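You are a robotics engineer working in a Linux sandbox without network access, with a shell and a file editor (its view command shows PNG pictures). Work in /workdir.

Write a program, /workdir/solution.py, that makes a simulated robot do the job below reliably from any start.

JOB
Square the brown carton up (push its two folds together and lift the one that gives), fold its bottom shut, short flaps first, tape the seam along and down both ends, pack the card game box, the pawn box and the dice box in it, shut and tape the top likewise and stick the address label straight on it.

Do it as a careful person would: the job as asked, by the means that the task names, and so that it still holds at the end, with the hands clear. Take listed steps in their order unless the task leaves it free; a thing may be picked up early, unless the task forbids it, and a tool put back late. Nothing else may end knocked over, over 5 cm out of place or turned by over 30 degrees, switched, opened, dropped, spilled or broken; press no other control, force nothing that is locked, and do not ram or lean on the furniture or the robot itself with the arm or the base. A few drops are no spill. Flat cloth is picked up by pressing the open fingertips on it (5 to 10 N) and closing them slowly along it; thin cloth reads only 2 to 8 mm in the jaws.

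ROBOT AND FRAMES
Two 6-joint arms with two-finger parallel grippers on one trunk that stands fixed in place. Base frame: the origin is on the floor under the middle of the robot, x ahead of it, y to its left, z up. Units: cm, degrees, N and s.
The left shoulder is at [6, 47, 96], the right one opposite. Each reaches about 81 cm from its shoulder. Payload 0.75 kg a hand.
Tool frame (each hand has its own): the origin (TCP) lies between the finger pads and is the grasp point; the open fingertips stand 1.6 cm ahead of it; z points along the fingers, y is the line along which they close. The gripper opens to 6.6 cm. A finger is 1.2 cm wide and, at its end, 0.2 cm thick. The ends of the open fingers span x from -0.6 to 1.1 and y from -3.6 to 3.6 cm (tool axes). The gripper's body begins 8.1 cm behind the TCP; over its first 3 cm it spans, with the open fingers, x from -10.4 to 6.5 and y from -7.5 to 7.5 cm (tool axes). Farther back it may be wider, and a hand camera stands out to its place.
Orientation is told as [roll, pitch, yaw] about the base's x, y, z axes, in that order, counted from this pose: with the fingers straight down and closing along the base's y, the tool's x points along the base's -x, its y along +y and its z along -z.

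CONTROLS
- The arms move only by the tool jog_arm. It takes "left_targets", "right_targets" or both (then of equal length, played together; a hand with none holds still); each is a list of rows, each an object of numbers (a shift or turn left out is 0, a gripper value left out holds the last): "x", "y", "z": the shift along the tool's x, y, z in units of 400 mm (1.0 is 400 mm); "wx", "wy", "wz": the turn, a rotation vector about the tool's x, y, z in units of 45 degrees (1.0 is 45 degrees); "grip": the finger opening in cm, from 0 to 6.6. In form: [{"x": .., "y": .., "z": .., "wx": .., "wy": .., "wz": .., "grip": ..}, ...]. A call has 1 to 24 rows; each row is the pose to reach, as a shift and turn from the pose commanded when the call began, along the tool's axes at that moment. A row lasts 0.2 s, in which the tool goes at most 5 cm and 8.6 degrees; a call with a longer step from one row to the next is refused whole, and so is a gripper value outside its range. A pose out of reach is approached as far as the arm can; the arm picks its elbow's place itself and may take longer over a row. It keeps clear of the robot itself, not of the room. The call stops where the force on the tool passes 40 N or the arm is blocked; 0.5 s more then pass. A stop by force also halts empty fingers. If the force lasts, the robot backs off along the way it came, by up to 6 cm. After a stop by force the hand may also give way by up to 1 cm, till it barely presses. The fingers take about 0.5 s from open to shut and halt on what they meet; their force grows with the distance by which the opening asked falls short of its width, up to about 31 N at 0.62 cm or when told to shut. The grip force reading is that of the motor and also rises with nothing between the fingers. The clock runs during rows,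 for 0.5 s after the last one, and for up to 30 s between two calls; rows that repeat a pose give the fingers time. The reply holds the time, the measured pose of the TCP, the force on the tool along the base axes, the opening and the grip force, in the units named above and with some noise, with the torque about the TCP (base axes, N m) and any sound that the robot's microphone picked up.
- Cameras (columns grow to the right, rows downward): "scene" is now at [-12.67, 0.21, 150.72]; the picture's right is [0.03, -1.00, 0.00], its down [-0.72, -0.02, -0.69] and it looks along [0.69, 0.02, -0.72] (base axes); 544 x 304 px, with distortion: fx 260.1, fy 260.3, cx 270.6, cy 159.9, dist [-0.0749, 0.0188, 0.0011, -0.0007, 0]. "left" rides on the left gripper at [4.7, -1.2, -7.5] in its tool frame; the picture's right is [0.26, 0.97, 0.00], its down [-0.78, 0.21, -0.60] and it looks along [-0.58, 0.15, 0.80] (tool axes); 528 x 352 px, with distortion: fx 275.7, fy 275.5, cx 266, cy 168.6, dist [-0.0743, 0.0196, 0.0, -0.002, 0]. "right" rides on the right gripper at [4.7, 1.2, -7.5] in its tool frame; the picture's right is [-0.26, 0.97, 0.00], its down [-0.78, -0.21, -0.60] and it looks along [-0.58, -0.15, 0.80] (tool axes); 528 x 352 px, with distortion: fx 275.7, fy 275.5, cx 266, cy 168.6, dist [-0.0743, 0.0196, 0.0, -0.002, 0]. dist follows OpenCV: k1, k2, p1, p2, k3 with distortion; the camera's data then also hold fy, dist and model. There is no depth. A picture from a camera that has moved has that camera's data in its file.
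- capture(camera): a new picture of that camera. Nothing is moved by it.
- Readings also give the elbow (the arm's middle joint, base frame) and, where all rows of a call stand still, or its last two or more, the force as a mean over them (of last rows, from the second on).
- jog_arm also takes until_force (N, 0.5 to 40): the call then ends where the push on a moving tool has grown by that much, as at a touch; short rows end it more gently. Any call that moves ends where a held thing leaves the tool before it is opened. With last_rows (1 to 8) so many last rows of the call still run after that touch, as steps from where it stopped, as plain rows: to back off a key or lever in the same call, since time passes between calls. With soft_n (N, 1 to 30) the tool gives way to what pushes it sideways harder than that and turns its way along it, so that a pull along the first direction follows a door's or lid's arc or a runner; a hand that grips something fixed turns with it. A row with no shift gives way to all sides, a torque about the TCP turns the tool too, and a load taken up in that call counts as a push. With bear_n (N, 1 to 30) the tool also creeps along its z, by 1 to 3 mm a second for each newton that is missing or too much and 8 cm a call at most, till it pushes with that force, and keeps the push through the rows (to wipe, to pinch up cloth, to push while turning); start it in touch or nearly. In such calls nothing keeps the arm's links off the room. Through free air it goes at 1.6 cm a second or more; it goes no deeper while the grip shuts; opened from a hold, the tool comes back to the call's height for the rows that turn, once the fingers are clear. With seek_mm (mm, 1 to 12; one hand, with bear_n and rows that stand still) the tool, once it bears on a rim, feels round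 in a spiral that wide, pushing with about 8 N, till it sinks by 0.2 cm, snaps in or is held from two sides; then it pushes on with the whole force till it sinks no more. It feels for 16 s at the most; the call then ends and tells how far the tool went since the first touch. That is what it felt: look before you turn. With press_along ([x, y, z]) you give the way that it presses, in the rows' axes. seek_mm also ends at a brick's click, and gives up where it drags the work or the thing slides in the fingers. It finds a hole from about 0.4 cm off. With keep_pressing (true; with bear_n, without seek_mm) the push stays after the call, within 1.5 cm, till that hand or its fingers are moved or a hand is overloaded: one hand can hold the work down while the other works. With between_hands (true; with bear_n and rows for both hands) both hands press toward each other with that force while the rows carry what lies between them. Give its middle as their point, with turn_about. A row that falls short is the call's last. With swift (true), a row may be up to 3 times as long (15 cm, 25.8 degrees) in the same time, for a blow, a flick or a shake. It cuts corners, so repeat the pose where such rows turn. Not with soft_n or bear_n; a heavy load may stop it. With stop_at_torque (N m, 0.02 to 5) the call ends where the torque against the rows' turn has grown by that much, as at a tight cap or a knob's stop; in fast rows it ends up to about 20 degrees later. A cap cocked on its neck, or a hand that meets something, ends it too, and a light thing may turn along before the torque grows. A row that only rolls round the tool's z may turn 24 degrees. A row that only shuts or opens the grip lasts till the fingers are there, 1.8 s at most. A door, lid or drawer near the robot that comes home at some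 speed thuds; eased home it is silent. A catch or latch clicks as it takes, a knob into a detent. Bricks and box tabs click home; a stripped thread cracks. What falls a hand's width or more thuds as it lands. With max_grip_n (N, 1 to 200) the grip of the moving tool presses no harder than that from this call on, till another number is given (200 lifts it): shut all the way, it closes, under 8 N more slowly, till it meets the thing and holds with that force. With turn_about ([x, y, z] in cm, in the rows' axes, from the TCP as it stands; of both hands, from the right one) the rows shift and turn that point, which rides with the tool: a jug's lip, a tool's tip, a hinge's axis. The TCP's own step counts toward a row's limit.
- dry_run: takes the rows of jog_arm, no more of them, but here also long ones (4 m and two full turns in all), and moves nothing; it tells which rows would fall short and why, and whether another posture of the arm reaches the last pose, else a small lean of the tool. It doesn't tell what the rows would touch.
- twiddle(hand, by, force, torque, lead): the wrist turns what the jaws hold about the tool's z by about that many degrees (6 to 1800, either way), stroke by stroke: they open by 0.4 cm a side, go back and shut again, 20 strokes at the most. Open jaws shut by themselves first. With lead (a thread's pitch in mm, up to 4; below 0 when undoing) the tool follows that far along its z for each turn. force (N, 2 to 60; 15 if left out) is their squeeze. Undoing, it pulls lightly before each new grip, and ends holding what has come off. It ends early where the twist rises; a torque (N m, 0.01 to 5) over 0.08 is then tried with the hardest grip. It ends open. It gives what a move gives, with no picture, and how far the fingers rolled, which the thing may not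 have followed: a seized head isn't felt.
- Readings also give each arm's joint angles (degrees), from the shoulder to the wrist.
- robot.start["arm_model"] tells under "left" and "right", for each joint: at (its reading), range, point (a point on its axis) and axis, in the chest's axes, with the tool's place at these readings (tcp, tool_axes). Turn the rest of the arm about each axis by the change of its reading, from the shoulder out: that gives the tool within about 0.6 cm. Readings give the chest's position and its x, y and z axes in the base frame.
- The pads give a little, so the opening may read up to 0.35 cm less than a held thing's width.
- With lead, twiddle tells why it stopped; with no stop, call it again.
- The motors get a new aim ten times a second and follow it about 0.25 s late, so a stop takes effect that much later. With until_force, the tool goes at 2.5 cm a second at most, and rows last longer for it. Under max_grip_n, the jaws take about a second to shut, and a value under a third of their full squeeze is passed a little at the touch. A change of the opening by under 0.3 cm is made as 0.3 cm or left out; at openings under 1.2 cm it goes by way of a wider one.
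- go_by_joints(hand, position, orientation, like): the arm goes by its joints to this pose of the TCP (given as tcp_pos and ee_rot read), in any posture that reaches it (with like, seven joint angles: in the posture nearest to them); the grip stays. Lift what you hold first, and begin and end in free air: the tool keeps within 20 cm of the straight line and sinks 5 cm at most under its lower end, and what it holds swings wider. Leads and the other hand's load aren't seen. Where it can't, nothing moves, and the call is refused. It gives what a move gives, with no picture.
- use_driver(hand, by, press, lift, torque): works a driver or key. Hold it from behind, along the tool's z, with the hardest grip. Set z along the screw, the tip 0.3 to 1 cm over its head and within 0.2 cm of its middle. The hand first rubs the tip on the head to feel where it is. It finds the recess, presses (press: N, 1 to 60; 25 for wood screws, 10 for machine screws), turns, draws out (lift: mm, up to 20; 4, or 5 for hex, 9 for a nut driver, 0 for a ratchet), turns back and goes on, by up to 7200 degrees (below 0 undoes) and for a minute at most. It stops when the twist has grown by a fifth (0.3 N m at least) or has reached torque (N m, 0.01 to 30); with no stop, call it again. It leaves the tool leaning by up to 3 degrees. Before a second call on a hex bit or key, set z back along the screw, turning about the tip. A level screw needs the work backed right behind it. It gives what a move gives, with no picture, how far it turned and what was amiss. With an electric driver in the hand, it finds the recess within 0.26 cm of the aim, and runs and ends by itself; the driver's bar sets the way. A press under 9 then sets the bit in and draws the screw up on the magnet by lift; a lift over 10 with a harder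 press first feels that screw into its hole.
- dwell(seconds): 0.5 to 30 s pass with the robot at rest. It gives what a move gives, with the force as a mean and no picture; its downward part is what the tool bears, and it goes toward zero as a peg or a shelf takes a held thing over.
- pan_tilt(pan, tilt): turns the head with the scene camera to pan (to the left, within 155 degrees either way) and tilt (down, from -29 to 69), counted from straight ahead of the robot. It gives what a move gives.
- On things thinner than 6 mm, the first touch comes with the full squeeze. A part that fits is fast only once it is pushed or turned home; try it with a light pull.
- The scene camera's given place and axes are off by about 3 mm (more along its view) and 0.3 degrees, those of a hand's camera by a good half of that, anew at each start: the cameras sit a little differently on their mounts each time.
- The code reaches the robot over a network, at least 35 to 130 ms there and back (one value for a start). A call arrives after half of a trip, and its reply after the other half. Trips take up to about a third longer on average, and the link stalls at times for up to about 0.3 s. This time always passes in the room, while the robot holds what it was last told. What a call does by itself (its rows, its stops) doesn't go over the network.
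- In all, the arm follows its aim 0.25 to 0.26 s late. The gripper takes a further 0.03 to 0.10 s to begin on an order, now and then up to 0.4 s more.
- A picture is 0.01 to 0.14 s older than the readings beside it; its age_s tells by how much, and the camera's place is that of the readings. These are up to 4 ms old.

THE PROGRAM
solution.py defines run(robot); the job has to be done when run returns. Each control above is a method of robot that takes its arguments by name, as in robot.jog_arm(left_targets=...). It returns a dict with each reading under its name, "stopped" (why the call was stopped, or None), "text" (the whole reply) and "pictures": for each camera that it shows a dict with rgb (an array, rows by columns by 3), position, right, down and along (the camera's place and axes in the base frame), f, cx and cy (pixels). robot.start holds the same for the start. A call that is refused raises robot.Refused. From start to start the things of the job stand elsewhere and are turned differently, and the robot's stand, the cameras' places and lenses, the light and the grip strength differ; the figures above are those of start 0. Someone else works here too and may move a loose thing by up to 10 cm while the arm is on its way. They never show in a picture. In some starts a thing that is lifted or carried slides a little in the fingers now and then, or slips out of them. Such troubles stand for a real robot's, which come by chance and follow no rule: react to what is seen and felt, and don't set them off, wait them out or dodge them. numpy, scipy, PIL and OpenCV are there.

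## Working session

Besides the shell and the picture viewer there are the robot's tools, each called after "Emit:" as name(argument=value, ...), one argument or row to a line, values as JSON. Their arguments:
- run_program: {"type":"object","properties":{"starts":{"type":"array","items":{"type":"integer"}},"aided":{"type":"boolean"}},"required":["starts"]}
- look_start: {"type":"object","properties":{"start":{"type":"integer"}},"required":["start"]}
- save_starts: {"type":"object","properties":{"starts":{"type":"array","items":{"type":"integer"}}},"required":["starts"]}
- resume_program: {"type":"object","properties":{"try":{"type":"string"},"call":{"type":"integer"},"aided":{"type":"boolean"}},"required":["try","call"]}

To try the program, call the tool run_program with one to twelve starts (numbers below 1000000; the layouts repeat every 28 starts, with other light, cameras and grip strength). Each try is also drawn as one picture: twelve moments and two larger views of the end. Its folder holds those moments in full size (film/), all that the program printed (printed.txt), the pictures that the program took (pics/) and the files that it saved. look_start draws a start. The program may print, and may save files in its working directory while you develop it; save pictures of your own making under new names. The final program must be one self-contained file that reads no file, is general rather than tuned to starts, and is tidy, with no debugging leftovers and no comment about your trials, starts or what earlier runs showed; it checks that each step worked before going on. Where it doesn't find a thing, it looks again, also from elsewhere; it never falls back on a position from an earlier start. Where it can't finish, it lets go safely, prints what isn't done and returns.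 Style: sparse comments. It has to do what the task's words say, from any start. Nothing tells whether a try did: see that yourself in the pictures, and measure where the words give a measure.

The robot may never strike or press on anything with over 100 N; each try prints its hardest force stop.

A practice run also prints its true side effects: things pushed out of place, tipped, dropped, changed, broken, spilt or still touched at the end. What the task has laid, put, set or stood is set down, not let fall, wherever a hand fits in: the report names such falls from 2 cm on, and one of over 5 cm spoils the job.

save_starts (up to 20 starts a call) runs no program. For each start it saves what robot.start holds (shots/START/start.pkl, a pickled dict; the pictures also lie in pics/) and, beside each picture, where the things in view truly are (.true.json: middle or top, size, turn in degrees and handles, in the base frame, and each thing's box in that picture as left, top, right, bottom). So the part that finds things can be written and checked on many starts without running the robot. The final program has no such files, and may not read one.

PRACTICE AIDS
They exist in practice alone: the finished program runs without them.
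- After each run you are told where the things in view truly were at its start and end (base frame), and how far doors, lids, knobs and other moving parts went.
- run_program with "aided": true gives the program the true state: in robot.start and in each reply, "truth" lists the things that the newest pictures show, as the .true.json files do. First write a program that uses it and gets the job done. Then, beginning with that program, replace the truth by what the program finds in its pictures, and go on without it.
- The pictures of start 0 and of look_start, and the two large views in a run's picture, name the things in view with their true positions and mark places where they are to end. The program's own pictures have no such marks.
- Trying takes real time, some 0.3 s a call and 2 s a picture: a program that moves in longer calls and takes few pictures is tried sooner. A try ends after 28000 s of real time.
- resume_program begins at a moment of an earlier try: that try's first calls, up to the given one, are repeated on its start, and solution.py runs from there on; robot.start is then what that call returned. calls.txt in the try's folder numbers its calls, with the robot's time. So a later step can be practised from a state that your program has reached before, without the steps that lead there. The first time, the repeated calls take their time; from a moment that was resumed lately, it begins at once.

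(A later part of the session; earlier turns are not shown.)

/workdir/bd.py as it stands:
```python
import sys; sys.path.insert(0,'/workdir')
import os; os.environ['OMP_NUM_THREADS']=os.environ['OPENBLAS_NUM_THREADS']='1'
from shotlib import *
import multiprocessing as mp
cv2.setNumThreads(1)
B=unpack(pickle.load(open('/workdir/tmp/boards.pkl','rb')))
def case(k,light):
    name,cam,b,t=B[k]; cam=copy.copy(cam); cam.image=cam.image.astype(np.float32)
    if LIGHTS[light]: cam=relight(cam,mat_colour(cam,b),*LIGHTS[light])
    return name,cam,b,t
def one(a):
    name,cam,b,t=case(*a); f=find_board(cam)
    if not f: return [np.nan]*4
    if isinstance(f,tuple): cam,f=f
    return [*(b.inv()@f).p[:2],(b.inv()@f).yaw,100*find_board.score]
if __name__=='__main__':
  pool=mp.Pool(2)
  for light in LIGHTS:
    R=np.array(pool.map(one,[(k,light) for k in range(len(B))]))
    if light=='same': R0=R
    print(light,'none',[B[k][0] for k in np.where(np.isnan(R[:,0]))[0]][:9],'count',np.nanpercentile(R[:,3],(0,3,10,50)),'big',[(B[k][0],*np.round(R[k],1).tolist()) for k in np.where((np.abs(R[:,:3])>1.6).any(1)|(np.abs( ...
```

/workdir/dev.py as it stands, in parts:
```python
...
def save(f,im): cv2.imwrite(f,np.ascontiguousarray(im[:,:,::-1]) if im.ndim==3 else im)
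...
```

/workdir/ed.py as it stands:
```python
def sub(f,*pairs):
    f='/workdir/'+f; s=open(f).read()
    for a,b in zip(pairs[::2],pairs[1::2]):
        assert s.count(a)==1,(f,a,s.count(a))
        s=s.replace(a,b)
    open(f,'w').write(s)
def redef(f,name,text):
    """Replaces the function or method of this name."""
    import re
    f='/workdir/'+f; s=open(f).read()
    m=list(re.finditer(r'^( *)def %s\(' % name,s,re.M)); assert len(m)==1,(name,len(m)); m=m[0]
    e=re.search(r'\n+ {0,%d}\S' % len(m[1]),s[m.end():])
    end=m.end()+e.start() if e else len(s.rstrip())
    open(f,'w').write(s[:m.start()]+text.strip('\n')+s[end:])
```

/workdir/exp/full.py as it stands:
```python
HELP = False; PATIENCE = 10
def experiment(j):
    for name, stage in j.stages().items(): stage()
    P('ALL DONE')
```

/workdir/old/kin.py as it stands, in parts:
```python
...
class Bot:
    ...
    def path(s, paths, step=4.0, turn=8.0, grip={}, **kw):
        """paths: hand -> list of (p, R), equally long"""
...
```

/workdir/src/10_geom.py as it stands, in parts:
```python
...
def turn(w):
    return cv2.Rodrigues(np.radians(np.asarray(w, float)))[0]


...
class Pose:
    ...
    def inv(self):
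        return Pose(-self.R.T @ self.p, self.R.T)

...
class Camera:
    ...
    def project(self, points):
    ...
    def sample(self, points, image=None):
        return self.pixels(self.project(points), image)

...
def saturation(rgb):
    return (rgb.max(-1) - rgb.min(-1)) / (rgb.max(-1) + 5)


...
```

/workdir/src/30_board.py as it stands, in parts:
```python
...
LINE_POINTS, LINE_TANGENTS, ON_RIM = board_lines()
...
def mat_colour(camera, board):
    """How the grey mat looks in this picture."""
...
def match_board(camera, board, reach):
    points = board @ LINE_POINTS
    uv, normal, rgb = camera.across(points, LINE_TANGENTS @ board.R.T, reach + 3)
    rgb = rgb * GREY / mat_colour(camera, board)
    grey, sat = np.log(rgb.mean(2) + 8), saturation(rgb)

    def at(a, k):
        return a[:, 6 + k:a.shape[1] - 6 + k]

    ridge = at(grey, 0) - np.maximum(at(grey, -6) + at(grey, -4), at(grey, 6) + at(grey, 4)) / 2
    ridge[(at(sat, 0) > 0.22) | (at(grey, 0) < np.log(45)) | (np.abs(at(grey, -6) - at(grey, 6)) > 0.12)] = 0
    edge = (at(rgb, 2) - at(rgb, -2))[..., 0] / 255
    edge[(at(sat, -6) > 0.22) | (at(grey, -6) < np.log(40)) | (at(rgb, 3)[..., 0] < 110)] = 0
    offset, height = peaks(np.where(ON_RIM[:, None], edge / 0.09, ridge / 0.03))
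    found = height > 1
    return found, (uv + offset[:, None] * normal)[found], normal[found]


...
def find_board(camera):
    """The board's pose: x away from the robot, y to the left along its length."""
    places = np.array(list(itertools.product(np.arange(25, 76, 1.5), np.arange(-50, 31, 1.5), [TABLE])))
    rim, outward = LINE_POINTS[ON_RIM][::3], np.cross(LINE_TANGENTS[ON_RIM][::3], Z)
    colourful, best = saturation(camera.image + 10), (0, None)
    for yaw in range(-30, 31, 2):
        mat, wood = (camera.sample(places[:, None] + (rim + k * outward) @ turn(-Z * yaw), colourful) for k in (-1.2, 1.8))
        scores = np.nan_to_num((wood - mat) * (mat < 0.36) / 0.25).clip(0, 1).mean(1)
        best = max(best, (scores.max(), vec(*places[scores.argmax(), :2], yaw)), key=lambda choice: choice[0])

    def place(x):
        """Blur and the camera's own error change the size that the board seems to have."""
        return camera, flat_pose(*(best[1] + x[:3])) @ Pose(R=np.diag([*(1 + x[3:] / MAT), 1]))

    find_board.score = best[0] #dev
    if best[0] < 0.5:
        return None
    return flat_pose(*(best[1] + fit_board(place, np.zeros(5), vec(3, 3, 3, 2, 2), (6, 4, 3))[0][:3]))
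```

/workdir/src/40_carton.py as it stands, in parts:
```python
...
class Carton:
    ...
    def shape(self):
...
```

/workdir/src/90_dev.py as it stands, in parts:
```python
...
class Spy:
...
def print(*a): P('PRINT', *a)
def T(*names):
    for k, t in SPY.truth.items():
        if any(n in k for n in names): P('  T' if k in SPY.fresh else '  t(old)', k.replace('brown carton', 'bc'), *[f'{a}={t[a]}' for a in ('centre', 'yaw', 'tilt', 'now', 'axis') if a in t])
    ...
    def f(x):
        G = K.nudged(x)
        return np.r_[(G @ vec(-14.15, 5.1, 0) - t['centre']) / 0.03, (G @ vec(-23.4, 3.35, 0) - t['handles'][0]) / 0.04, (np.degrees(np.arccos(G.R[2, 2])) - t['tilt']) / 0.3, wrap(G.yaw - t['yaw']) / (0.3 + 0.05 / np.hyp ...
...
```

```bash
cd /workdir && cat src/10_geom.py
```

```text
"""Squares a carton, tapes its bottom, packs it, tapes its top and labels it. Units: cm, degrees."""
import contextlib
import copy
import itertools
import re
from functools import partial

import cv2
import numpy as np
from scipy.optimize import least_squares, minimize
from scipy.spatial.distance import cdist
from scipy.spatial.transform import Rotation

X, Y, Z = np.eye(3)
DOWN = np.diag([-1.0, 1.0, -1.0])
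TABLE = 75.9


class Failed(Exception):
    """A step has not worked."""


class Jammed(Failed):
    """The long flaps have not gone down."""


def vec(*a):
    return np.array(a, float)


def unit(v):
    return np.asarray(v, float) / np.linalg.norm(v)


def turn(w):
    return cv2.Rodrigues(np.radians(np.asarray(w, float)))[0]


def turn_of(R):
    return Rotation.from_matrix(R).as_rotvec(degrees=True)


def from_rpy(angles):
    return Rotation.from_euler('xyz', angles, degrees=True).as_matrix() @ DOWN


def to_rpy(R):
    return Rotation.from_matrix(R @ DOWN).as_euler('xyz', degrees=True)


def aim(z, y):
    """Axes with this z and a y as near to the given one as can be."""
    z = unit(z)
    y = unit(y - z * (z @ y))
    return np.column_stack([np.cross(y, z), y, z])


def sind(a):
    return np.sin(np.radians(a))


def cosd(a):
    return np.cos(np.radians(a))


def wrap(a, period=360):
    return (a + period / 2) % period - period / 2


def heading(azimuth, dip=0):
    return vec(cosd(azimuth) * cosd(dip), sind(azimuth) * cosd(dip), -sind(dip))


def pointing(azimuth, dip):
    """Tool axes that point this way, with the fingers side by side and the camera underneath."""
    return aim(heading(azimuth, dip), heading(azimuth + 90))


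class Pose:
    def __init__(self, p=(0, 0, 0), R=np.eye(3)):
        self.p, self.R = np.array(p, float), np.array(R, float)

    def __matmul__(self, other):
        if isinstance(other, Pose):
            return Pose(self.p + self.R @ other.p, self.R @ other.R)
        return self.p + np.asarray(other, float) @ self.R.T

    def inv(self):
        return Pose(-self.R.T @ self.p, self.R.T)

    def shifted(self, d):
        return Pose(self.p + d, self.R)

    def turned(self, w, about=None):
        about = self.p if about is None else about
        return Pose(about + turn(w) @ (self.p - about), turn(w) @ self.R)

    def nudged(self, x):
        return Pose(self.p + x[3:6], turn(x[:3]) @ self.R)

    def minus(self, other):
        return np.r_[turn_of(self.R @ other.R.T), self.p - other.p]

    def toward(self, other, part):
        return self.nudged(other.minus(self) * part)

    @property
    def yaw(self):
        return np.degrees(np.arctan2(self.R[1, 0], self.R[0, 0]))


def flat_pose(x, y, yaw, z=TABLE):
    return Pose((x, y, z), turn(Z * yaw))


class Block:
    """A solid box between two corners given in its own frame."""

    def __init__(self, pose, low, high):
        self.pose, self.low, self.high = pose, vec(*low), vec(*high)

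    def distance(self, points):
        local = (points - self.pose.p) @ self.pose.R
        out = np.maximum(self.low - local, local - self.high)
        return np.linalg.norm(np.maximum(out, 0), axis=-1) + np.minimum(out.max(-1), 0)

    def points(self, count=2):
        return self.pose @ np.array(list(itertools.product(*np.linspace(self.low, self.high, count).T)))


class Camera:
    def __init__(self, name, picture):
        self.name, self.image = name, np.asarray(picture['rgb'], np.float32)
        axes = np.column_stack([picture[k] for k in ('right', 'down', 'along')])
        self.pose = Pose(picture['position'], Rotation.from_matrix(axes).as_matrix())
        self.f = vec(picture['f'], picture.get('fy', picture['f']))
        self.centre = vec(picture['cx'], picture['cy'])
        self.dist = np.array(picture.get('dist', np.zeros(5)), float)

    def at(self, pose):
        other = copy.copy(self)
        other.pose = pose
        return other

    def project(self, points):
        c = (points - self.pose.p) @ self.pose.R
        depth = np.maximum(c[..., 2], 1e-3)
        x, y = c[..., 0] / depth, c[..., 1] / depth
        k1, k2, p1, p2, k3 = self.dist
        r2 = np.minimum(x * x + y * y, 2.5)
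        gain = 1 + r2 * (k1 + r2 * (k2 + r2 * k3))
        u = x * gain + 2 * p1 * x * y + p2 * (r2 + 2 * x * x)
        v = y * gain + 2 * p2 * x * y + p1 * (r2 + 2 * y * y)
        return np.clip(np.stack([u, v], -1) * self.f + self.centre, -3000, 3000)

    def pixels(self, uv, image=None):
        """Values at these pixels; not a number outside the picture."""
        image = self.image if image is None else image
        uv = np.asarray(uv, np.float32)
        flat = uv.reshape(-1, 2)
        padded = np.resize(flat, (len(flat) // 1024 + 1, 1024, 2))
        out = cv2.remap(image, padded, None, cv2.INTER_LINEAR, borderMode=cv2.BORDER_CONSTANT,
                        borderValue=(np.nan,) * 4)
        return out.reshape(-1, *image.shape[2:])[:len(flat)].reshape(*uv.shape[:-1], *image.shape[2:])

    def sample(self, points, image=None):
        return self.pixels(self.project(points), image)

    def covered(self, solids):
        """The pixels of these convex solids, each given by its corners."""
        mask = np.zeros(self.image.shape[:2], np.uint8)
        for corners in solids:
            if ((corners - self.pose.p) @ self.pose.R[:, 2]).min() > 0.5:
                cv2.fillConvexPoly(mask, cv2.convexHull(np.round(self.project(corners)).astype(np.int32)), 1)
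        return mask > 0

    def across(self, points, tangents, reach, half=0.4):
        """Colour profiles across lines, in half pixels from their left to their right as seen."""
        uv = self.project(points)
        along = self.project(points + tangents * half) - uv
        normal = np.c_[-along[:, 1], along[:, 0]] / (np.linalg.norm(along, axis=1, keepdims=True) + 1e-9)
        steps = np.arange(-reach, reach + 0.01, 0.5)[None, :, None] * normal[:, None]
        profiles = sum(self.pixels((uv + k * along)[:, None] + steps) for k in (-1, -0.5, 0, 0.5, 1)) / 5
        return uv, normal, profiles


def peaks(response):
    """Offset (pixels from the middle) and height of each profile's best inner peak."""
    response = np.nan_to_num(response)
    rows, best = np.arange(len(response)), response.argmax(1)
    inner = np.clip(best, 1, response.shape[1] - 2)
    a, b, c = (response[rows, inner + k] for k in (-1, 0, 1))
    fine = np.clip(0.5 * (a - c) / (a - 2 * b + c - 1e-9), -0.5, 0.5)
    return (inner + fine - (response.shape[1] - 1) / 2) / 2, np.where(best == inner, b, 0)


def saturation(rgb):
    return (rgb.max(-1) - rgb.min(-1)) / (rgb.max(-1) + 5)


def tip(p, R, at=(0, 0, 1.6)):
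    """The tool pose that puts the fingertips, or another point of the tool, at p."""
    return Pose(np.asarray(p, float) - R @ np.asarray(at, float), R)
```

```bash
cd /workdir && cat > tmp/b2.py <<'E'
import sys; sys.path.insert(0,'/workdir')
from bd import *
import time
R=[]
for k in range(0,len(B),2):
    name,cam,b,t=case(k,'same'); g=mat_colour(cam,b)
    rim, outward = LINE_POINTS[ON_RIM], np.cross(LINE_TANGENTS[ON_RIM], Z)
    w=np.nanmedian(cam.sample(b@(rim+1.8*outward)),0)
    R.append([*g,*w,*np.log((w+10)/(g+10))])
R=np.array(R); np.set_printoptions(precision=2,suppress=True,linewidth=150)
print(np.percentile(R,(0,5,50,95,100),axis=0))
for k in (3,40,100,150,200):
  for light in ('same','bright','red'):
    name,cam,b,t=case(k,light); t0=time.time(); f=find_board(cam); dt=time.time()-t0
    found,seen,normal=match_board(cam,f,3)
    res=((cam.project(f@LINE_POINTS[found])-seen)*normal).sum(1); P_=LINE_POINTS[found]; rimf=ON_RIM[found]; T=LINE_TANGENTS[found]
    out=[]
    for c in (-18.4,-15,-10,-5,0,5,10,15,18.4):
        m=(np.abs(P_[:,0]-c)<1e-6)&(T[:,0]==0)
        out.append(f'{m.sum()}:{np.median(res[m]*np.sign(T[m,1])) if m.any() else 0:.1f}')
    print(name,light,round(dt,2),(b.inv()@f).p[:2],' '.join(out))
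E
python3 tmp/b2.py
```

```text
[[ 78.69  78.91  73.97  98.66  65.92  37.8   -0.03  -0.34  -0.75]
 [ 90.9   86.44  77.   129.46  83.49  48.37   0.23  -0.09  -0.52]
 [110.88 106.72  99.69 159.92 109.52  64.84   0.34   0.03  -0.38]
 [138.07 133.44 129.   190.61 140.39  86.73   0.43   0.13  -0.25]
 [157.43 146.03 144.37 205.11 152.99  98.74   0.45   0.17  -0.14]]
s3 same 0.57 [ 0.72 -0.09] 47:-0.3 6:0.6 2:1.1 4:-0.5 1:-0.9 5:0.2 0:0.0 2:-1.1 68:0.2
s3 bright 0.57 [ 0.69 -0.07] 48:-0.4 8:0.5 2:1.0 4:-0.7 1:-0.9 4:0.2 2:-1.9 2:-1.1 66:0.2
s3 red 0.57 [ 0.73 -0.1 ] 46:-0.3 6:0.7 2:1.1 4:-0.5 1:-0.9 6:0.1 0:0.0 8:-1.8 68:0.2
s168 same 0.58 [-0.89  0.41] 75:-1.2 5:-0.6 7:-0.2 6:2.5 5:0.1 1:0.3 6:0.1 17:0.1 54:0.9
s168 bright 0.56 [-0.88  0.4 ] 63:-1.2 6:-0.6 6:-0.2 7:2.5 5:0.1 3:-2.2 6:0.1 17:0.1 54:0.9
s168 red 0.54 [-0.88  0.41] 75:-1.2 5:-0.6 6:-0.2 6:2.5 5:0.1 1:0.3 6:0.1 17:0.1 54:0.9
s252 same 0.55 [ 0.16 -0.25] 67:-0.4 9:-0.3 9:-0.1 9:-0.2 3:0.1 5:-0.4 4:-0.4 27:-0.2 64:0.4
s252 bright 0.56 [ 0.16 -0.24] 50:-0.5 9:-0.2 7:-0.1 6:-0.1 2:-0.0 5:-0.4 8:-2.1 24:-0.1 59:0.4
s252 red 0.57 [ 0.15 -0.25] 66:-0.4 9:-0.3 8:-0.1 9:-0.2 3:0.1 5:-0.4 3:-0.4 25:-0.2 64:0.4
r119 same 0.57 [-0.13  0.71] 77:-0.4 0:0.0 2:-0.0 2:-0.3 2:-0.2 1:-0.5 1:-0.3 25:-0.3 64:0.5
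r119 bright 0.56 [-0.13  0.75] 79:-0.7 3:1.5 6:1.0 1:-0.5 3:-0.1 1:-0.5 2:-1.4 29:-0.3 67:0.5
r119 red 0.59 [-0.14  0.7 ] 77:-0.4 0:0.0 2:-0.0 2:-0.3 2:-0.2 1:-0.4 1:-0.3 26:-0.3 67:0.5
r45 same 0.6 [-0.77  0.14] 82:-0.6 1:-2.2 3:-2.0 4:1.0 1:1.0 1:2.6 1:-0.1 15:-0.8 69:0.4
r45 bright 0.6 [-0.76  0.18] 83:-0.8 1:-1.6 6:0.0 6:1.9 1:1.0 1:2.7 4:-1.6 15:-0.5 69:0.5
r45 red 0.62 [-0.76  0.14] 82:-0.6 1:-2.2 3:-2.0 4:0.9 1:1.1 1:2.6 1:-0.0 18:-0.8 69:0.4
```

```bash
cd /workdir && python3 - <<'E'
from ed import *
sub('src/30_board.py',"""    colourful, best = saturation(camera.image + 10), (0, None)
""","""    warmth, best = np.log((camera.image[..., 0] + 10) / (camera.image[..., 2] + 10)), (0, None)
""")
sub('src/30_board.py',"turn(-Z * yaw), colourful)","turn(-Z * yaw), warmth)")
sub('src/30_board.py',"np.nan_to_num((wood - mat) * (mat < 0.36) / 0.25)","np.nan_to_num((wood - mat) / 0.35)")
E
./mk exp/full.py; cat > tmp/b3.py <<'E'
import sys; sys.path.insert(0,'/workdir')
from bd import *
if __name__=='__main__':
  pool=mp.Pool(2); K=list(range(len(B)))
  for light in ['same']+sys.argv[1:]:
    R=np.array(pool.map(one,[(k,light) for k in K]))
    if light=='same': R0=R
    print(light,'none',[B[K[k]][0] for k in np.where(np.isnan(R[:,0]))[0]][:9],'score',np.nanpercentile(R[:,3],(0,3,10,50)),'big',[(K[k],B[K[k]][0],*np.round((R-R0*(light!='same'))[k,:3],1).tolist()) for k in np.where((np.abs(R[:,:3])>1.6).any(1)|(np.abs(R-R0)[:,:3]>0.4).any(1))[0]][:12])
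E
time python3 tmp/b3.py red bright
```

```text
same none [] score [57.33 73.09 78.42 88.19] big []
red none [] score [57.32 73.05 78.58 87.84] big [(2, 's2', 0.0, 0.5, 0.0), (145, 'r124', 0.7, 0.0, 0.1)]
bright none [] score [55.01 73.36 77.54 87.45] big [(6, 's6', -0.7, -0.0, 0.1), (12, 's12', -0.8, -0.0, 0.1), (17, 's17', -0.6, -0.0, -0.0), (19, 's19', -0.8, 0.0, 0.0), (24, 's144', -0.8, 0.0, 0.0), (33, 's153', -0.0, 0.8, 0.0), (41, 's169', -0.7, 0.0, 0.1), (44, 's172', -0.7, -0.0, -0.0), (49, 's177', -0.8, -0.0, 0.1), (62, 's198', -0.7, -0.0, -0.1), (66, 's202', -0.7, -0.0, 0.1), (71, 's207', -0.7, -0.0, 0.1)]
real	3m45.878s
user	4m48.768s
sys	2m32.624s
```

```bash
cd /workdir && cat > tmp/b2.py <<'E'
import sys; sys.path.insert(0,'/workdir')
from bd import *
ims=[]
for k,light in ((6,'same'),(6,'bright'),(145,'same'),(33,'bright')):
    name,cam,b,t=case(k,light); f=find_board(cam)
    found,seen,normal=match_board(cam,f,4)
    uv=cam.project(f@LINE_POINTS); lo=uv.min(0).astype(int)-10; hi=uv.max(0).astype(int)+10; lo=lo.clip(0)
    im=cv2.resize(cam.image[lo[1]:lo[1]+130,lo[0]:lo[0]+290].astype(np.uint8),None,fx=3,fy=3,interpolation=cv2.INTER_CUBIC)
    for p,r in zip(seen,ON_RIM[found]): cv2.circle(im,tuple(np.round((p-lo+0.5)*3-0.5).astype(int)),1,(255,0,0) if r else (0,0,255),-1)
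    ims.append(cv2.copyMakeBorder(im,0,390-im.shape[0],0,870-im.shape[1],0))
from PIL import Image
Image.fromarray(np.vstack([np.hstack(ims[:2]),np.hstack(ims[2:])])).save('/workdir/tmp/m.png')
E
python3 tmp/b2.py
```

```text
(no output)
```

View /workdir/tmp/m.png

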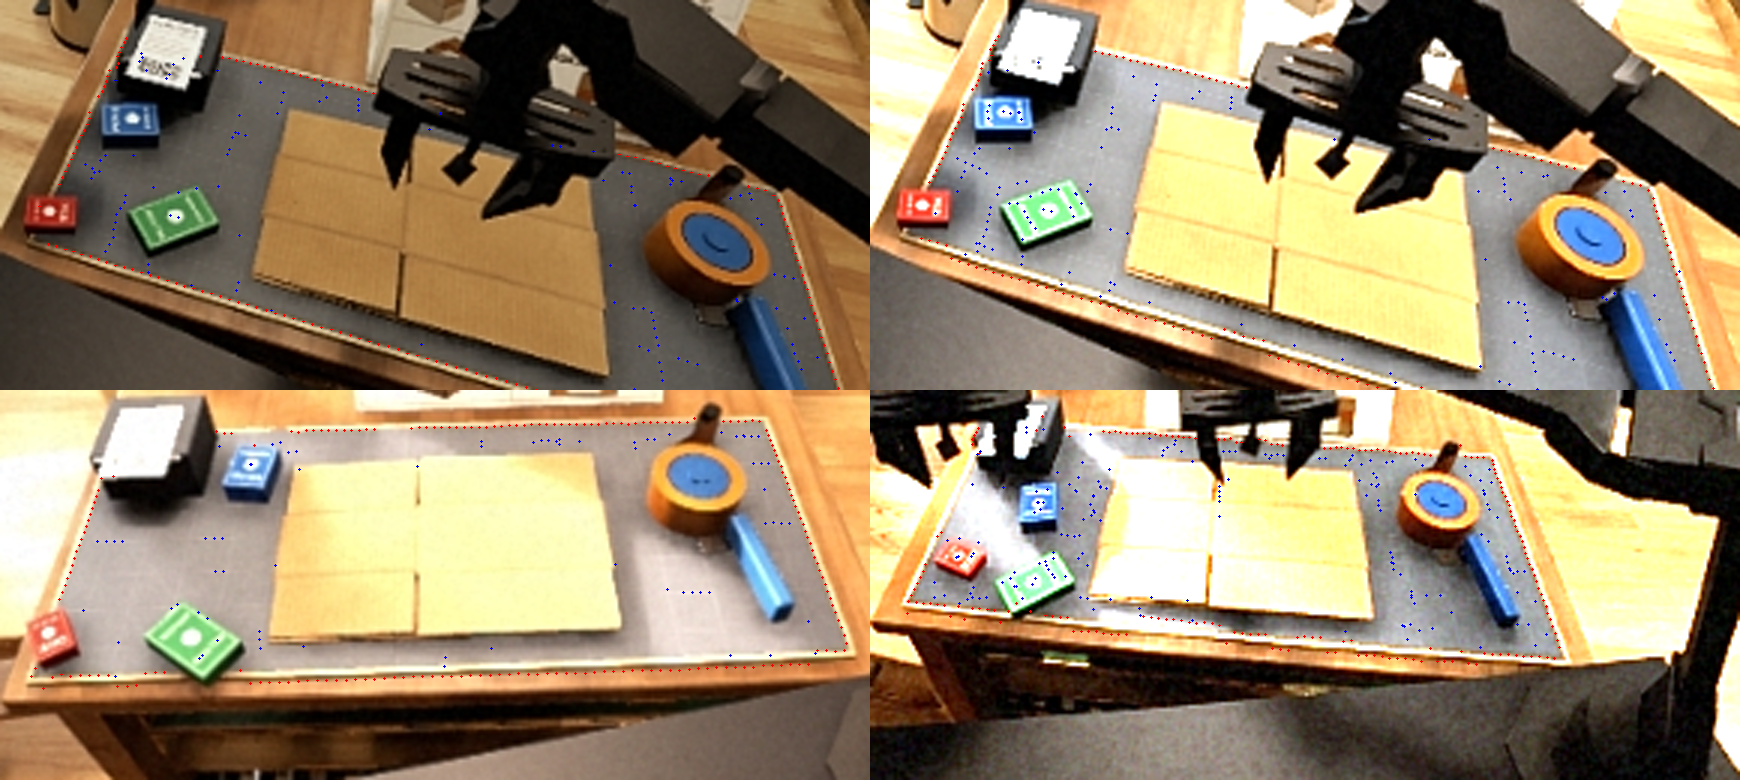

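```bash
cd /workdir && python3 - <<'E'
from ed import *
sub('src/30_board.py',"""    edge = (at(rgb, 2) - at(rgb, -2))[..., 0] / 255
    edge[(at(sat, -6) > 0.22) | (at(grey, -6) < np.log(40)) | (at(rgb, 3)[..., 0] < 110)] = 0
""","""    edge = (at(red, 2) - at(red, -2)) / 255
    edge[(at(sat, -6) > 0.22) | (at(grey, -6) < np.log(40)) | (at(red, 3) < 110)] = 0
""")
sub('src/30_board.py',"grey, sat = np.log(rgb.mean(2) + 8), saturation(rgb)","grey, sat, red = np.log(rgb.mean(2) + 8), saturation(rgb), np.fmax.accumulate(rgb[..., 0], 1)")
E
./mk exp/full.py; export MALLOC_MMAP_THRESHOLD_=1000000000 MALLOC_TRIM_THRESHOLD_=1000000000; time python3 tmp/b3.py bright; cat tmp/s3.py; cat tmp/s4.py
```

```text
same none [] score [57.33 73.09 78.42 88.19] big []
bright none [] score [55.01 73.36 77.54 87.45] big [(208, 'r39', 0.1, -0.8, -0.2)]
import sys; sys.path.insert(0,'/workdir')
from lib import *
import glob, os
for path in sorted(glob.glob('runs/08[0379]_*')+glob.glob('runs/09[35]_*')):
    run=os.path.basename(path); d=load(run); s={'left':'','right':''}
    for n in sorted(d['pics']):
        if n>18: break
        if d['pics'][n][0]=='scene': continue
        j0,_=snap(run,n-1); j,cam=snap(run,n); arm=getattr(j,cam.name); a0=getattr(j0,cam.name)
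        jf,_=snap(run,18); e=getattr(jf,cam.name).errors
        c=arm.camera_pose().minus(arm.camera_pose(a0.errors))
        cam=cam.at(arm.camera_pose(e))
        x,count,J=fit_board(lambda x:(cam.at(cam.pose.nudged(x)),j.board),np.zeros(6),np.repeat([0.7,0.37],3),(8,4,3))
        s[cam.name]+=f" {count:3d} {np.linalg.norm(c[:3]):.1f}/{np.linalg.norm(c[3:]):.1f} r{np.linalg.norm(x[:3]):.1f}"
    print(run[4:].replace('start',''), f'y{j.board.p[1]:.0f} x{j.board.p[0]:.0f} {j.board.yaw:.0f}', 'L',s['left'],'| R',s['right'])
import sys; sys.path.insert(0,'/workdir')
from lib import *
import glob, os, time
rng=np.random.default_rng(int(sys.argv[1]))
def loc(camera, board, starts):
    slack=3; spread = np.repeat([slack, 0.25 * slack + 0.2], 3)
    return [fit_board(lambda x: (camera.at(camera.pose.nudged(x)), board), np.r_[x,0,0,0], spread, (16, 9, 5, 3)) for x in starts]
A=[np.zeros(3)]+[2.3*(np.array(s)*2-1) for s in np.ndindex(2,2,2)]
B=[5.0*(np.array(s)-1) for s in np.ndindex(3,3,3) if s!=(1,1,1)]
res=[]
for run in sys.argv[2:]:
    d=load(run)
    for n in (8,9,11,12):
        j,cam=snap(run,n); arm=getattr(j,cam.name); e=getattr(snap(run.replace('095_start102','096_start102'),14)[0],cam.name).errors
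        true=arm.camera_pose(e)
        for size in (5,8,10):
            w=unit(rng.normal(size=3))*size; c=cam.at(true.nudged(np.r_[w,rng.normal(size=3)*(0.7,0.7,0.3)]))
            t=time.time(); fa=loc(c,j.board,A); fb=loc(c,j.board,B); t=time.time()-t
            out=[]
            for fits in (fa,fa[:1]+fb,fa+fb):
                x,count,J=max(fits,key=lambda fit: fit[1]-20*np.linalg.norm(fit[0][3:]))
                out.append(np.linalg.norm(c.pose.nudged(x).minus(true)[:3]))
            res.append((size,*out,t))
res=np.array(res)
for s in (5,8,10): print(s,(res[res[:,0]==s,1:4]<1).mean(0),res[:,4].mean())
real	1m34.120s
user	3m4.367s
sys	0m0.178s
```

```bash
cd /workdir && cat cases.py ev.py ev2.py lib.py; ls -la tmp/*.pkl; ls -d runs/* tries/* 2>/dev/null | tail -3
```

```text
import sys; sys.path.insert(0,'/workdir')
from lib import *
out=[]
for path in sorted(glob.glob('runs/07[0-5]_start*')+glob.glob('runs/08[037]_start*')):
    run=os.path.basename(path)
    try: d=load(run)
    except Exception: continue
    lines=open(path+'/log.txt').read()
    for e in d['log']:
        n=e['n']
        if n not in d['pics'] or n not in d['snaps'] or n-1 not in d['snaps']: continue
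        fn=e['fn']; names=re.findall(r'\[%d\] +see (card game box|pawn box|dice box|tape gun|label)'%n,lines)
        kind='confirm' if 'confirm' in fn else 'inside' if 'shows_inside' in fn else 'scene' if d['pics'][n][0]=='scene' and ('put_in' in fn or 'survey' in fn) and 'get_bearings' not in fn and 'swivel' not in fn and 'enter' not in fn else None
        if not kind: continue
        j0,_=snap(run,n-1); j,cam=snap(run,n)
        try: true={k:true_pose(j,k) for k in BOUNDS}
        except KeyError: continue
        j.things=j0.things if len(j0.things)>4 else j.things; j.backdrop=None
        cam.image=cam.image.astype(np.uint8)
        out.append(pack(dict(run=run,n=n,kind=kind+('' if kind!='confirm' or 'look' in fn else '_close'),names=names,job={k:v for k,v in j.__dict__.items() if k in('left','right','things','board','carton')},cam=cam,true=true)))
pickle.dump(out,open('tmp/cases.pkl','wb'))
import collections; print(len(out),collections.Counter(c['kind'] for c in out))
import sys; sys.path.insert(0,'/workdir')
import os; os.environ['OMP_NUM_THREADS']=os.environ['OPENBLAS_NUM_THREADS']='1'
from lib import *
import multiprocessing as mp
cv2.setNumThreads(1)
CASES=pickle.load(open('/workdir/tmp/cases.pkl','rb'))
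def get(k):
    c=unpack(CASES[k]); j=Job.__new__(Job); j.__dict__.update(c['job']); j.arms=(j.left,j.right); c['cam'].image=c['cam'].image.astype(np.float32); return c,j
def one(k):
    c,j=get(k); cam=c['cam']; res=[]
    def rec(name,mode,near):
        p=j.locate(cam,name,near); t=c['true'][name]
        err=(np.linalg.norm((p.p-t.p)[:2]),abs(wrap(p.yaw-t.yaw,180))) if p else (np.nan,np.nan)
        res.append((k,c['run'],c['n'],name,mode,j.seen[0],*err))
    if c['kind'].startswith('confirm'):
        for name in c['names']:
            if name in BOXES and name in j.things:
                moved=np.linalg.norm((j.things[name].pose.p-c['true'][name].p)[:2])>1.5
                rec(name,c['kind']+'_moved'*int(moved),j.things[name].pose)
    elif c['kind']=='scene':
        for name in BOXES:
            if name in j.things or c['n']<25: rec(name,'scene',None)
            else: rec(name,'absent',None)
    return res
if __name__=='__main__':
    R=[r for rs in mp.Pool(2).map(one,range(len(CASES)),8) for r in rs]
    pickle.dump(R,open('/workdir/tmp/'+sys.argv[1]+'.pkl','wb'))
    for mode in sorted({r[4] for r in R}):
        for name in BOXES:
            a=np.array([r[5:] for r in R if r[4]==mode and r[3]==name])
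            if len(a): print(mode,name[:4],len(a),'none',np.isnan(a[:,1]).sum(),'q',np.round(np.percentile(a[:,0],(0,3,10,50,100)),2),'err',np.round(np.nanpercentile(np.r_[a[:,1],0],(50,97,100)),2),'yaw',np.round(np.nanpercentile(np.r_[a[:,2],0],(50,97,100)),1))
from ev import *
def two(k):
    c,j=get(k); cam=c['cam']; res=[]
    def rec(name,mode,near):
        p=j.locate(cam,name,near); t=c['true'][name]; at=GUN_PIVOT if name=='tape gun' else np.zeros(3)
        err=(np.linalg.norm((p@at-t@at)[:2]),abs(wrap(p.yaw-t.yaw,180))) if p else (np.nan,np.nan)
        res.append((k,c['run'],c['n'],name,mode,j.seen[0],*err))
    if c['kind'].startswith('confirm'):
        for name in c['names']:
            if name not in BOXES and name in j.things: rec(name,c['kind'],j.things[name].pose)
    elif c['kind']=='scene' and c['n']==18:
        for name in ('tape gun','label'): rec(name,'scene',None)
    elif c['kind']=='inside':
        inside = cam.covered([Block(j.carton.pose, (-10, -7.5, 0), (10, 7.5, 0)).points()])
        inside &= (cam.image.max(-1) > 45) & ~j.hidden(cam)
        for name in BOXES:
            e=j.sight(cam, name).coarse[inside]; isin=j.carton.block().distance(c['true'][name].p+Z)<0
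            res.append((k,c['run'],c['n'],name,'in' if isin else 'out',(e>(-0.9 if name[0]=='c' else 0)).sum(),(e>0).sum(),((e>-0.9)&(cam.image[inside].min(-1)<100)).sum()))
    return res
if __name__=='__main__':
    R=[r for rs in mp.Pool(2).map(two,range(len(CASES)),8) for r in rs]
    pickle.dump(R,open('/workdir/tmp/two.pkl','wb'))
    for mode in sorted({r[4] for r in R}):
        for name in BOUNDS:
            a=np.array([r[5:] for r in R if r[4]==mode and r[3]==name])
            if len(a) and mode in('in','out'): print(mode,name[:4],len(a),*[np.round(np.percentile(a[:,k],(0,3,10,50,90,100))) for k in range(3 if name[0]=='c' else 1)])
            elif len(a): print(mode,name[:4],len(a),'none',np.isnan(a[:,1]).sum(),'q',np.round(np.percentile(a[:,0],(0,3,10,50,100)),2),'err',np.round(np.nanpercentile(np.r_[a[:,1],0],(50,97,100)),2),'yaw',np.round(np.nanpercentile(np.r_[a[:,2],0],(50,97,100)),1))
# offline access to the library: from lib import *
import glob, pickle, os, functools
exec(''.join(open(f).read() for f in sorted(glob.glob('/workdir/src/[1-9]*.py'))))
del print
@functools.lru_cache(4)
def load(run): return pickle.load(open(min(glob.glob(f'/workdir/runs/{run}*'), key=len) + '/dev.pkl', 'rb'))
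class SPY: n = 0; truth = {}; fresh = {}
def snap(run, n):
    """The job as it was after call n, and that call's picture if any."""
    old = load(run)
    j = Job.__new__(Job); j.__dict__.update(unpack(pickle.loads(old['snaps'][n]))); j.arms = (j.left, j.right)
    for a in j.arms: a.__dict__.setdefault('cargo', np.zeros((0, 3)))
    j.__dict__.setdefault('things', {})
    if old.get('backdrop'): j.backdrop = unpack(old['backdrop'])
    else:
        src = old if 5 in old['pics'] else load('007'); c = Camera(*src['pics'][min(src['pics'])]); j.backdrop = c
    SPY.truth = {}; SPY.n = n
    for e in old['log']:
        if e['n'] <= n: SPY.truth.update(e['truth']); SPY.fresh = e['truth']
    cam = None
    if n in old['pics']:
        cam = Camera(*old['pics'][n]); cam = cam.at(cam.pose if cam.name == 'scene' else getattr(j, cam.name).camera_pose())
    return j, cam
def flush(): print('\n'.join(re.sub(r' +', ' ', l) for l in LINES)); LINES.clear()
def dsnap(n, call=None):
    old = pickle.load(open(f'/workdir/tmp/dry{n}/dev.pkl', 'rb')); j = Job.__new__(Job); j.__dict__.update(unpack(pickle.loads(old['snaps'][call or max(old['snaps'])]))); j.arms = (j.left, j.right); return j
-rw-r--r-- 1 agent agent    140985 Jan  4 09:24 tmp/base.pkl
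-rw-r--r-- 1 agent agent 118634287 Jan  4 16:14 tmp/boards.pkl
-rw-r--r-- 1 agent agent  11743816 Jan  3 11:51 tmp/cal0.pkl
-rw-r--r-- 1 agent agent  11746155 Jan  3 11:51 tmp/cal4.pkl
-rw-r--r-- 1 agent agent 728763064 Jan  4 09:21 tmp/cases.pkl
-rw-r--r-- 1 agent agent    141197 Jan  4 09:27 tmp/g1.pkl
-rw-r--r-- 1 agent agent   7253976 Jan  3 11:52 tmp/guncams.pkl
-rw-r--r-- 1 agent agent     68732 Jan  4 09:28 tmp/two.pkl
runs/097_start127
runs/097_start128
runs/097_start129
```

```bash
cd /workdir && cat src/90_dev.py | head -150; cat src/40_carton.py
```

```text
import pickle, os, sys, time
np.set_printoptions(linewidth=200, suppress=True, precision=2)


class Spy:
    """Dev only: counts calls, logs replies and snapshots the job before each call."""
    def __init__(s, robot, n=0):
        s.r, s.n, s.job, s.snaps, s.log, s.start, s.Refused, s.truth, s.pics = robot, n, None, {}, [], robot.start, robot.Refused, {}, {}
        s.note(robot.start); s.cases = []
    def note(s, r):
        s.fresh = {t['name']: t for t in r.get('truth', [])}; s.truth.update(s.fresh)
    def snap(s):
        if s.job is not None:
            d = {k: v for k, v in s.job.__dict__.items() if k not in ('robot', 'arms', 'planned') and k != 'seen' and not isinstance(v, Camera)}
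            s.snaps[s.n] = pickle.dumps(pack(d))
    def __getattr__(s, name):
        def call(**kw):
            s.snap(); r = getattr(s.r, name)(**kw); s.n += 1; s.note(r)
            e = {k: v for k, v in r.items() if k not in ('pictures', 'text', 'truth')}
            e.update(n=s.n, call=name, kw={k: v for k, v in kw.items() if 'targets' not in k}, truth=dict(s.fresh), fn=[f.name for f in __import__('traceback').extract_stack()[-6:-1]])
            if r.get('stopped'): P('STOPPED', name, r['stopped'])
            for line in r.get('text', '').split('\n')[:0 if r.get('heard') == 'rip' else 99]:
                if 'sound' in line or 'heard' in line: P('SOUND', line)
            for c, p in r.get('pictures', {}).items(): s.pics[s.n] = (c, p)
            s.log.append(e); s.last = r
            return r
        return call


def pack(o):
    if isinstance(o, dict): return {k: pack(v) for k, v in o.items()}
    if type(o) in (list, tuple): return type(o)(pack(v) for v in o)
    if type(o).__name__ in CLASSES: return {'__class__': type(o).__name__, **pack(o.__dict__)}
    return o
def unpack(o):
    if isinstance(o, dict) and '__class__' in o:
        c = globals()[o['__class__']]; x = c.__new__(c); x.__dict__.update({k: unpack(v) for k, v in o.items() if k != '__class__'}); return x
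    if isinstance(o, dict): return {k: unpack(v) for k, v in o.items()}
    if type(o) in (list, tuple): return type(o)(unpack(v) for v in o)
    return o
CLASSES = [k for k, v in list(globals().items()) if isinstance(v, type) and v.__module__ == __name__]
LINES = []
HELP = False
FORCE = []
PATIENCE = 99
def P(*a):
    LINES.append(f'[{SPY.n}] ' + ' '.join(str(np.round(x, 2)) if isinstance(x, (np.ndarray, float)) else str(x) for x in a))
def print(*a): P('PRINT', *a)
def T(*names):
    for k, t in SPY.truth.items():
        if any(n in k for n in names): P('  T' if k in SPY.fresh else '  t(old)', k.replace('brown carton', 'bc'), *[f'{a}={t[a]}' for a in ('centre', 'yaw', 'tilt', 'now', 'axis') if a in t])
def ANG():
    f = {k[13:]: t['now'] for k, t in SPY.fresh.items() if 'now' in t}
    w = [v if 'back' not in k else 180 - v for k, v in f.items() if 'wall' in k]
    P('  wall', round(w[0], 1) if w else None, *[e + ' ' + ' '.join(f"{s[0]}={f[f'{s} {e} flap']:.0f}" for s in ('left', 'right', 'front', 'back') if f'{s} {e} flap' in f) for e in ('bottom', 'top')])
def Q(*arms):
    for a in arms: P(a.name, 'q', a.joints)
def S(*arms):
    for a in arms: P(a.name[0], 'tip', np.round(a.pose @ (1.6 * Z), 1), 'miss', np.round(a.pose.minus(a.goal), 1), 'F', a.force, 'w', a.opening)


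def run(robot):
    global SPY, RESUME
    if RESUME and ' ' in RESUME[0]:
        def gap_(c):
            r, n = c.split(':'); e = [e for e in pickle.load(open(f'/workdir/runs/{r}/dev.pkl', 'rb'))['log'] if e['n'] <= int(n) and 'clock' in e][-1]
            return abs(e['clock'] - robot.start['clock'])
        c = min(RESUME[0].split(), key=gap_).split(':'); RESUME = (c[0], int(c[1]))
    t0 = time.time()
    SPY = Spy(robot, RESUME[1] if RESUME else 0)
    if RESUME:
        old = pickle.load(open(f'/workdir/runs/{RESUME[0]}/dev.pkl', 'rb'))
        job = Job.__new__(Job); job.__dict__.update(unpack(pickle.loads(old['snaps'][RESUME[1]]))); job.robot = SPY; job.__dict__.setdefault('sounds', '')
        for a in (job.left, job.right):
            for k, v in dict(cargo=np.zeros((0, 3)), adrift=False, held=None, trail=[], squeeze=0).items(): a.__dict__.setdefault(k, v)
        job.arms = (job.left, job.right); job.__dict__.setdefault('maybe', ())
        if 'backdrop' in old: job.backdrop = unpack(old['backdrop'])
        SPY.snaps = {k: v for k, v in old['snaps'].items() if k <= RESUME[1]}
        for e in old['log']:
            if e['n'] <= RESUME[1]:
                SPY.truth.update(e['truth']); SPY.log.append(e)
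                if sum('brown carton ' in k for k in e['truth']) > 5: SPY.seen = e['truth']
    else:
        job = Job(SPY)
    SPY.job = job
    try:
        experiment(job)
    except Exception:
        import traceback; P(traceback.format_exc())
    SPY.snap()
    pickle.dump(dict(snaps=SPY.snaps, log=SPY.log, pics=SPY.pics, cases=SPY.cases, backdrop=pack(getattr(job, 'backdrop', None))), open('dev.pkl', 'wb'))
    P('real time', time.time() - t0)
    open('log.txt', 'w').write('\n'.join(LINES) + '\n')


SIDES = ('left', 'right', 'back', 'front')
def true_carton(job, like=None, fresh=None):
    f = {k[13:]: t for k, t in (fresh or SPY.fresh).items() if k.startswith('brown carton ') and 'now' in t}
    old = {k[13:]: t for k, t in SPY.truth.items() if k.startswith('brown carton ') and 'now' in t}
    w = [t['now'] if 'back' not in k else 180 - t['now'] for k, t in [*f.items(), *old.items()] if 'wall' in k]
    c = Carton(Pose(), w[0]); a, b = [], []
    if 'brown carton' in (fresh or SPY.fresh): f['front wall'] = dict((fresh or SPY.fresh)['brown carton'])
    for k, t in f.items():
        side = SIDES.index(k.split()[0])
        if 'wall' in k: m, _, _, n = c.wall(side); a.append(m + 0.2 * n); b.append(t['centre'])
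        else:
            h, d, _ = c.flap(side, t['now'], 1 if 'top' in k else -1); a += [h, h + 4 * d]; b += [t['pivot'], t['centre']]
    a, b = np.array(a), np.array(b)
    assert len(a) > 3
    R = Rotation.align_vectors(b - b.mean(0), a - a.mean(0))[0].as_matrix()
    w_ = W(job) @ Pose(b.mean(0) - R @ a.mean(0), R); p, R = w_.p, w_.R
    sx, sz = max(itertools.product((1, -1), (1, -1)), key=lambda s: np.trace(like.pose.R.T @ R @ np.diag([s[0], s[0] * s[1], 3 * s[1]])))
    names = SIDES[:2][::sx] + SIDES[2:][::sx * sz]
    flaps = [{**old, **f}.get(f"{n} {'top' if sz > 0 else 'bottom'} flap", {}).get('now', np.nan) for n in names]
    return Carton(Pose(p, R @ np.diag([sx, sx * sz, sz])), w[0] if sz > 0 else 180 - w[0], np.where(np.isnan(flaps), like.flaps, flaps), like.sealed)
def true_offset(job):
    t = SPY.truth['packing board']['centre']
    return np.r_[job.board.p[:2] - t[:2], 0]
def W(job):
    t = SPY.truth['packing board']
    return job.board @ flat_pose(*t['centre'][:2], job.board.yaw + wrap(t['yaw'] + 90 - job.board.yaw, 180)).inv()
def CS(c): return f'{np.round(c.pose.p, 1)} yaw {c.pose.yaw:.1f} ' + (f'z {c.pose.R[:, 2]} ' if c.pose.R[2, 2] < 0.9997 else '') + f'th {c.angle:.1f} {np.round(c.flaps)}'
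def TC(job, look=True):
    if look: job.picture('scene')
    if not SPY.fresh: return job.carton
    try: c = true_carton(job, job.carton); P('  C', CS(c)); return c
    except Exception: P('  C?')
def true_box(job, name):
    t = SPY.truth[name]; return W(job) @ flat_pose(*t['centre'][:2], t['yaw'] + 90)
def true_gun(job):
    t = next((t for k, t in SPY.truth.items() if 'tape gun' in k), None)
    K = W(job) @ flat_pose(*t['centre'][:2], t['yaw'], 78.8) if t else job.board @ flat_pose(-0.5, -31.6, 10.4, 2.9)
    return K @ Pose((14.15, -5.1, 0))
def held_gun(j):
    t = next((t for k, t in SPY.fresh.items() if 'tape gun' in k), None)
    if not t: return None
    K = W(j).inv() @ j.right.pose @ GUN_GRIP.inv()
    def f(x):
        G = K.nudged(x)
        return np.r_[(G @ vec(-14.15, 5.1, 0) - t['centre']) / 0.03, (G @ vec(-23.4, 3.35, 0) - t['handles'][0]) / 0.04, (np.degrees(np.arccos(G.R[2, 2])) - t['tilt']) / 0.3, wrap(G.yaw - t['yaw']) / (0.3 + 0.05 / np.hypot(*G.R[:2, 0])), x[:3] / 3]
    return W(j) @ K.nudged(least_squares(f, np.zeros(6)).x)
def GT(j):
    G = held_gun(j)
    if G: d = GUN_GRIP @ j.right.pose.inv() @ G; P('  G roller', np.round(d.p, 1), 'turn', np.round(turn_of(d.R)), j.right.opening)
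def true_pose(j, name):
    if name == 'tape gun': return true_gun(j)
    p = true_box(j, 'address label' if name == 'label' else name); return p
def TP(j, name, pose):


LONG, WIDE, HIGH, FLAP, CARD = 22.0, 16.0, 10.0, 8.0, 0.4
FAR_END, NEAR_END, LEFT_SIDE, RIGHT_SIDE = range(4)
ENDS, LONG_SIDES = (FAR_END, NEAR_END), (LEFT_SIDE, RIGHT_SIDE)
LYING = np.array([[0.0, 0, 1], [1, 0, 0], [0, 1, 0]])


class Carton:
    """Its frame lies in the middle of the tube: x along the seam, z toward the end that is worked on."""

    def __init__(self, pose, angle=90.0, flaps=(0, 0, 0, 0), sealed=False):
        self.pose, self.angle, self.flaps, self.sealed = pose, angle, vec(*flaps), sealed

    @classmethod
    def lying(cls, base, angle):
        """Lying on a long wall; the base frame is under the middle of that wall, with x along the tube."""
        return cls(base @ Pose((0, -WIDE / 2 * cosd(angle), CARD + WIDE / 2 * sind(angle)), LYING), angle)

    @classmethod
    def standing(cls, x, y, yaw, angle, flaps=(0, 0, 0, 0), sealed=False):
        return cls(flat_pose(x, y, yaw, TABLE + HIGH / 2 + 0.05 + (CARD / 2 if sealed else FLAP)), angle, flaps, sealed)

    @property
    def upright(self):
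        return self.pose.R[2, 2] > 0.7

    @property
    def base(self):
        return self.pose @ Carton.lying(Pose(), self.angle).pose.inv()

    @property
    def rim(self):
        return self.pose @ Pose(Z * HIGH / 2)

    def other_end(self):
        return Carton(self.pose @ Pose(R=turn(180 * X)), 180 - self.angle)

    def variants(self, sides):
        """The same carton with each of these flaps upright or sprung halfway back."""
        for angles in itertools.product((0, 55), repeat=len(sides)) if sides else ():
            other = Carton(self.pose, self.angle, self.flaps, self.sealed)
            other.flaps[list(sides)] = angles
            yield other

    def wall(self, side):
        """Middle of the wall's inner face, half its length, its direction and its outward normal."""
        slant, sign = vec(-cosd(self.angle), sind(self.angle), 0), 1 - 2 * (side % 2)
        if side >= LEFT_SIDE:
            return sign * slant * WIDE / 2, LONG / 2, X, sign * Y
        return sign * X * LONG / 2, WIDE / 2, slant, sign * np.cross(slant, Z)

    def flap(self, side, angle, end=1):
        """Middle of the flap's hinge, the way to its free edge and its outward normal."""
        middle, _, _, normal = self.wall(side)
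        hinge = middle + normal * CARD / 2 + end * Z * (HIGH / 2 + (0.04 if side >= LEFT_SIDE else -0.3))
        return hinge, end * Z * cosd(angle) - normal * sind(angle), normal * cosd(angle) + end * Z * sind(angle)

    def shape(self):
        faces, weights = [], []
        for side, angle in enumerate(self.flaps):
            (_, half, along, normal), (hinge, way, _) = self.wall(side), self.flap(side, angle)
            span, corner = along * (2 * half + CARD), hinge - along * (half + CARD / 2)
            foot = -Z * (hinge[2] + HIGH / 2 + (CARD / 2 if self.sealed else FLAP))
            covered = side < LEFT_SIDE and min(self.flaps[2:]) > 70
            faces += [parallelogram(corner + normal * CARD / 4, span, foot), parallelogram(corner, span, way * FLAP)]
            weights += [(min(abs(angle) / 30, 1), 0.5, 1, 0.5),
                        vec(0, 0.6, side < LEFT_SIDE or angle < 84, 0.6) * (not covered)]
        return self.pose @ np.array(faces), np.array(weights)

    def block(self):
        x, y = LONG / 2 + CARD + WIDE / 2 * abs(cosd(self.angle)), CARD + WIDE / 2 * sind(self.angle)
        below, above = CARD if self.sealed else FLAP, max(CARD, FLAP * cosd(self.flaps).max())
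        return Block(self.pose, (-x, -y, -HIGH / 2 - below), (x, y, HIGH / 2 + above))
```

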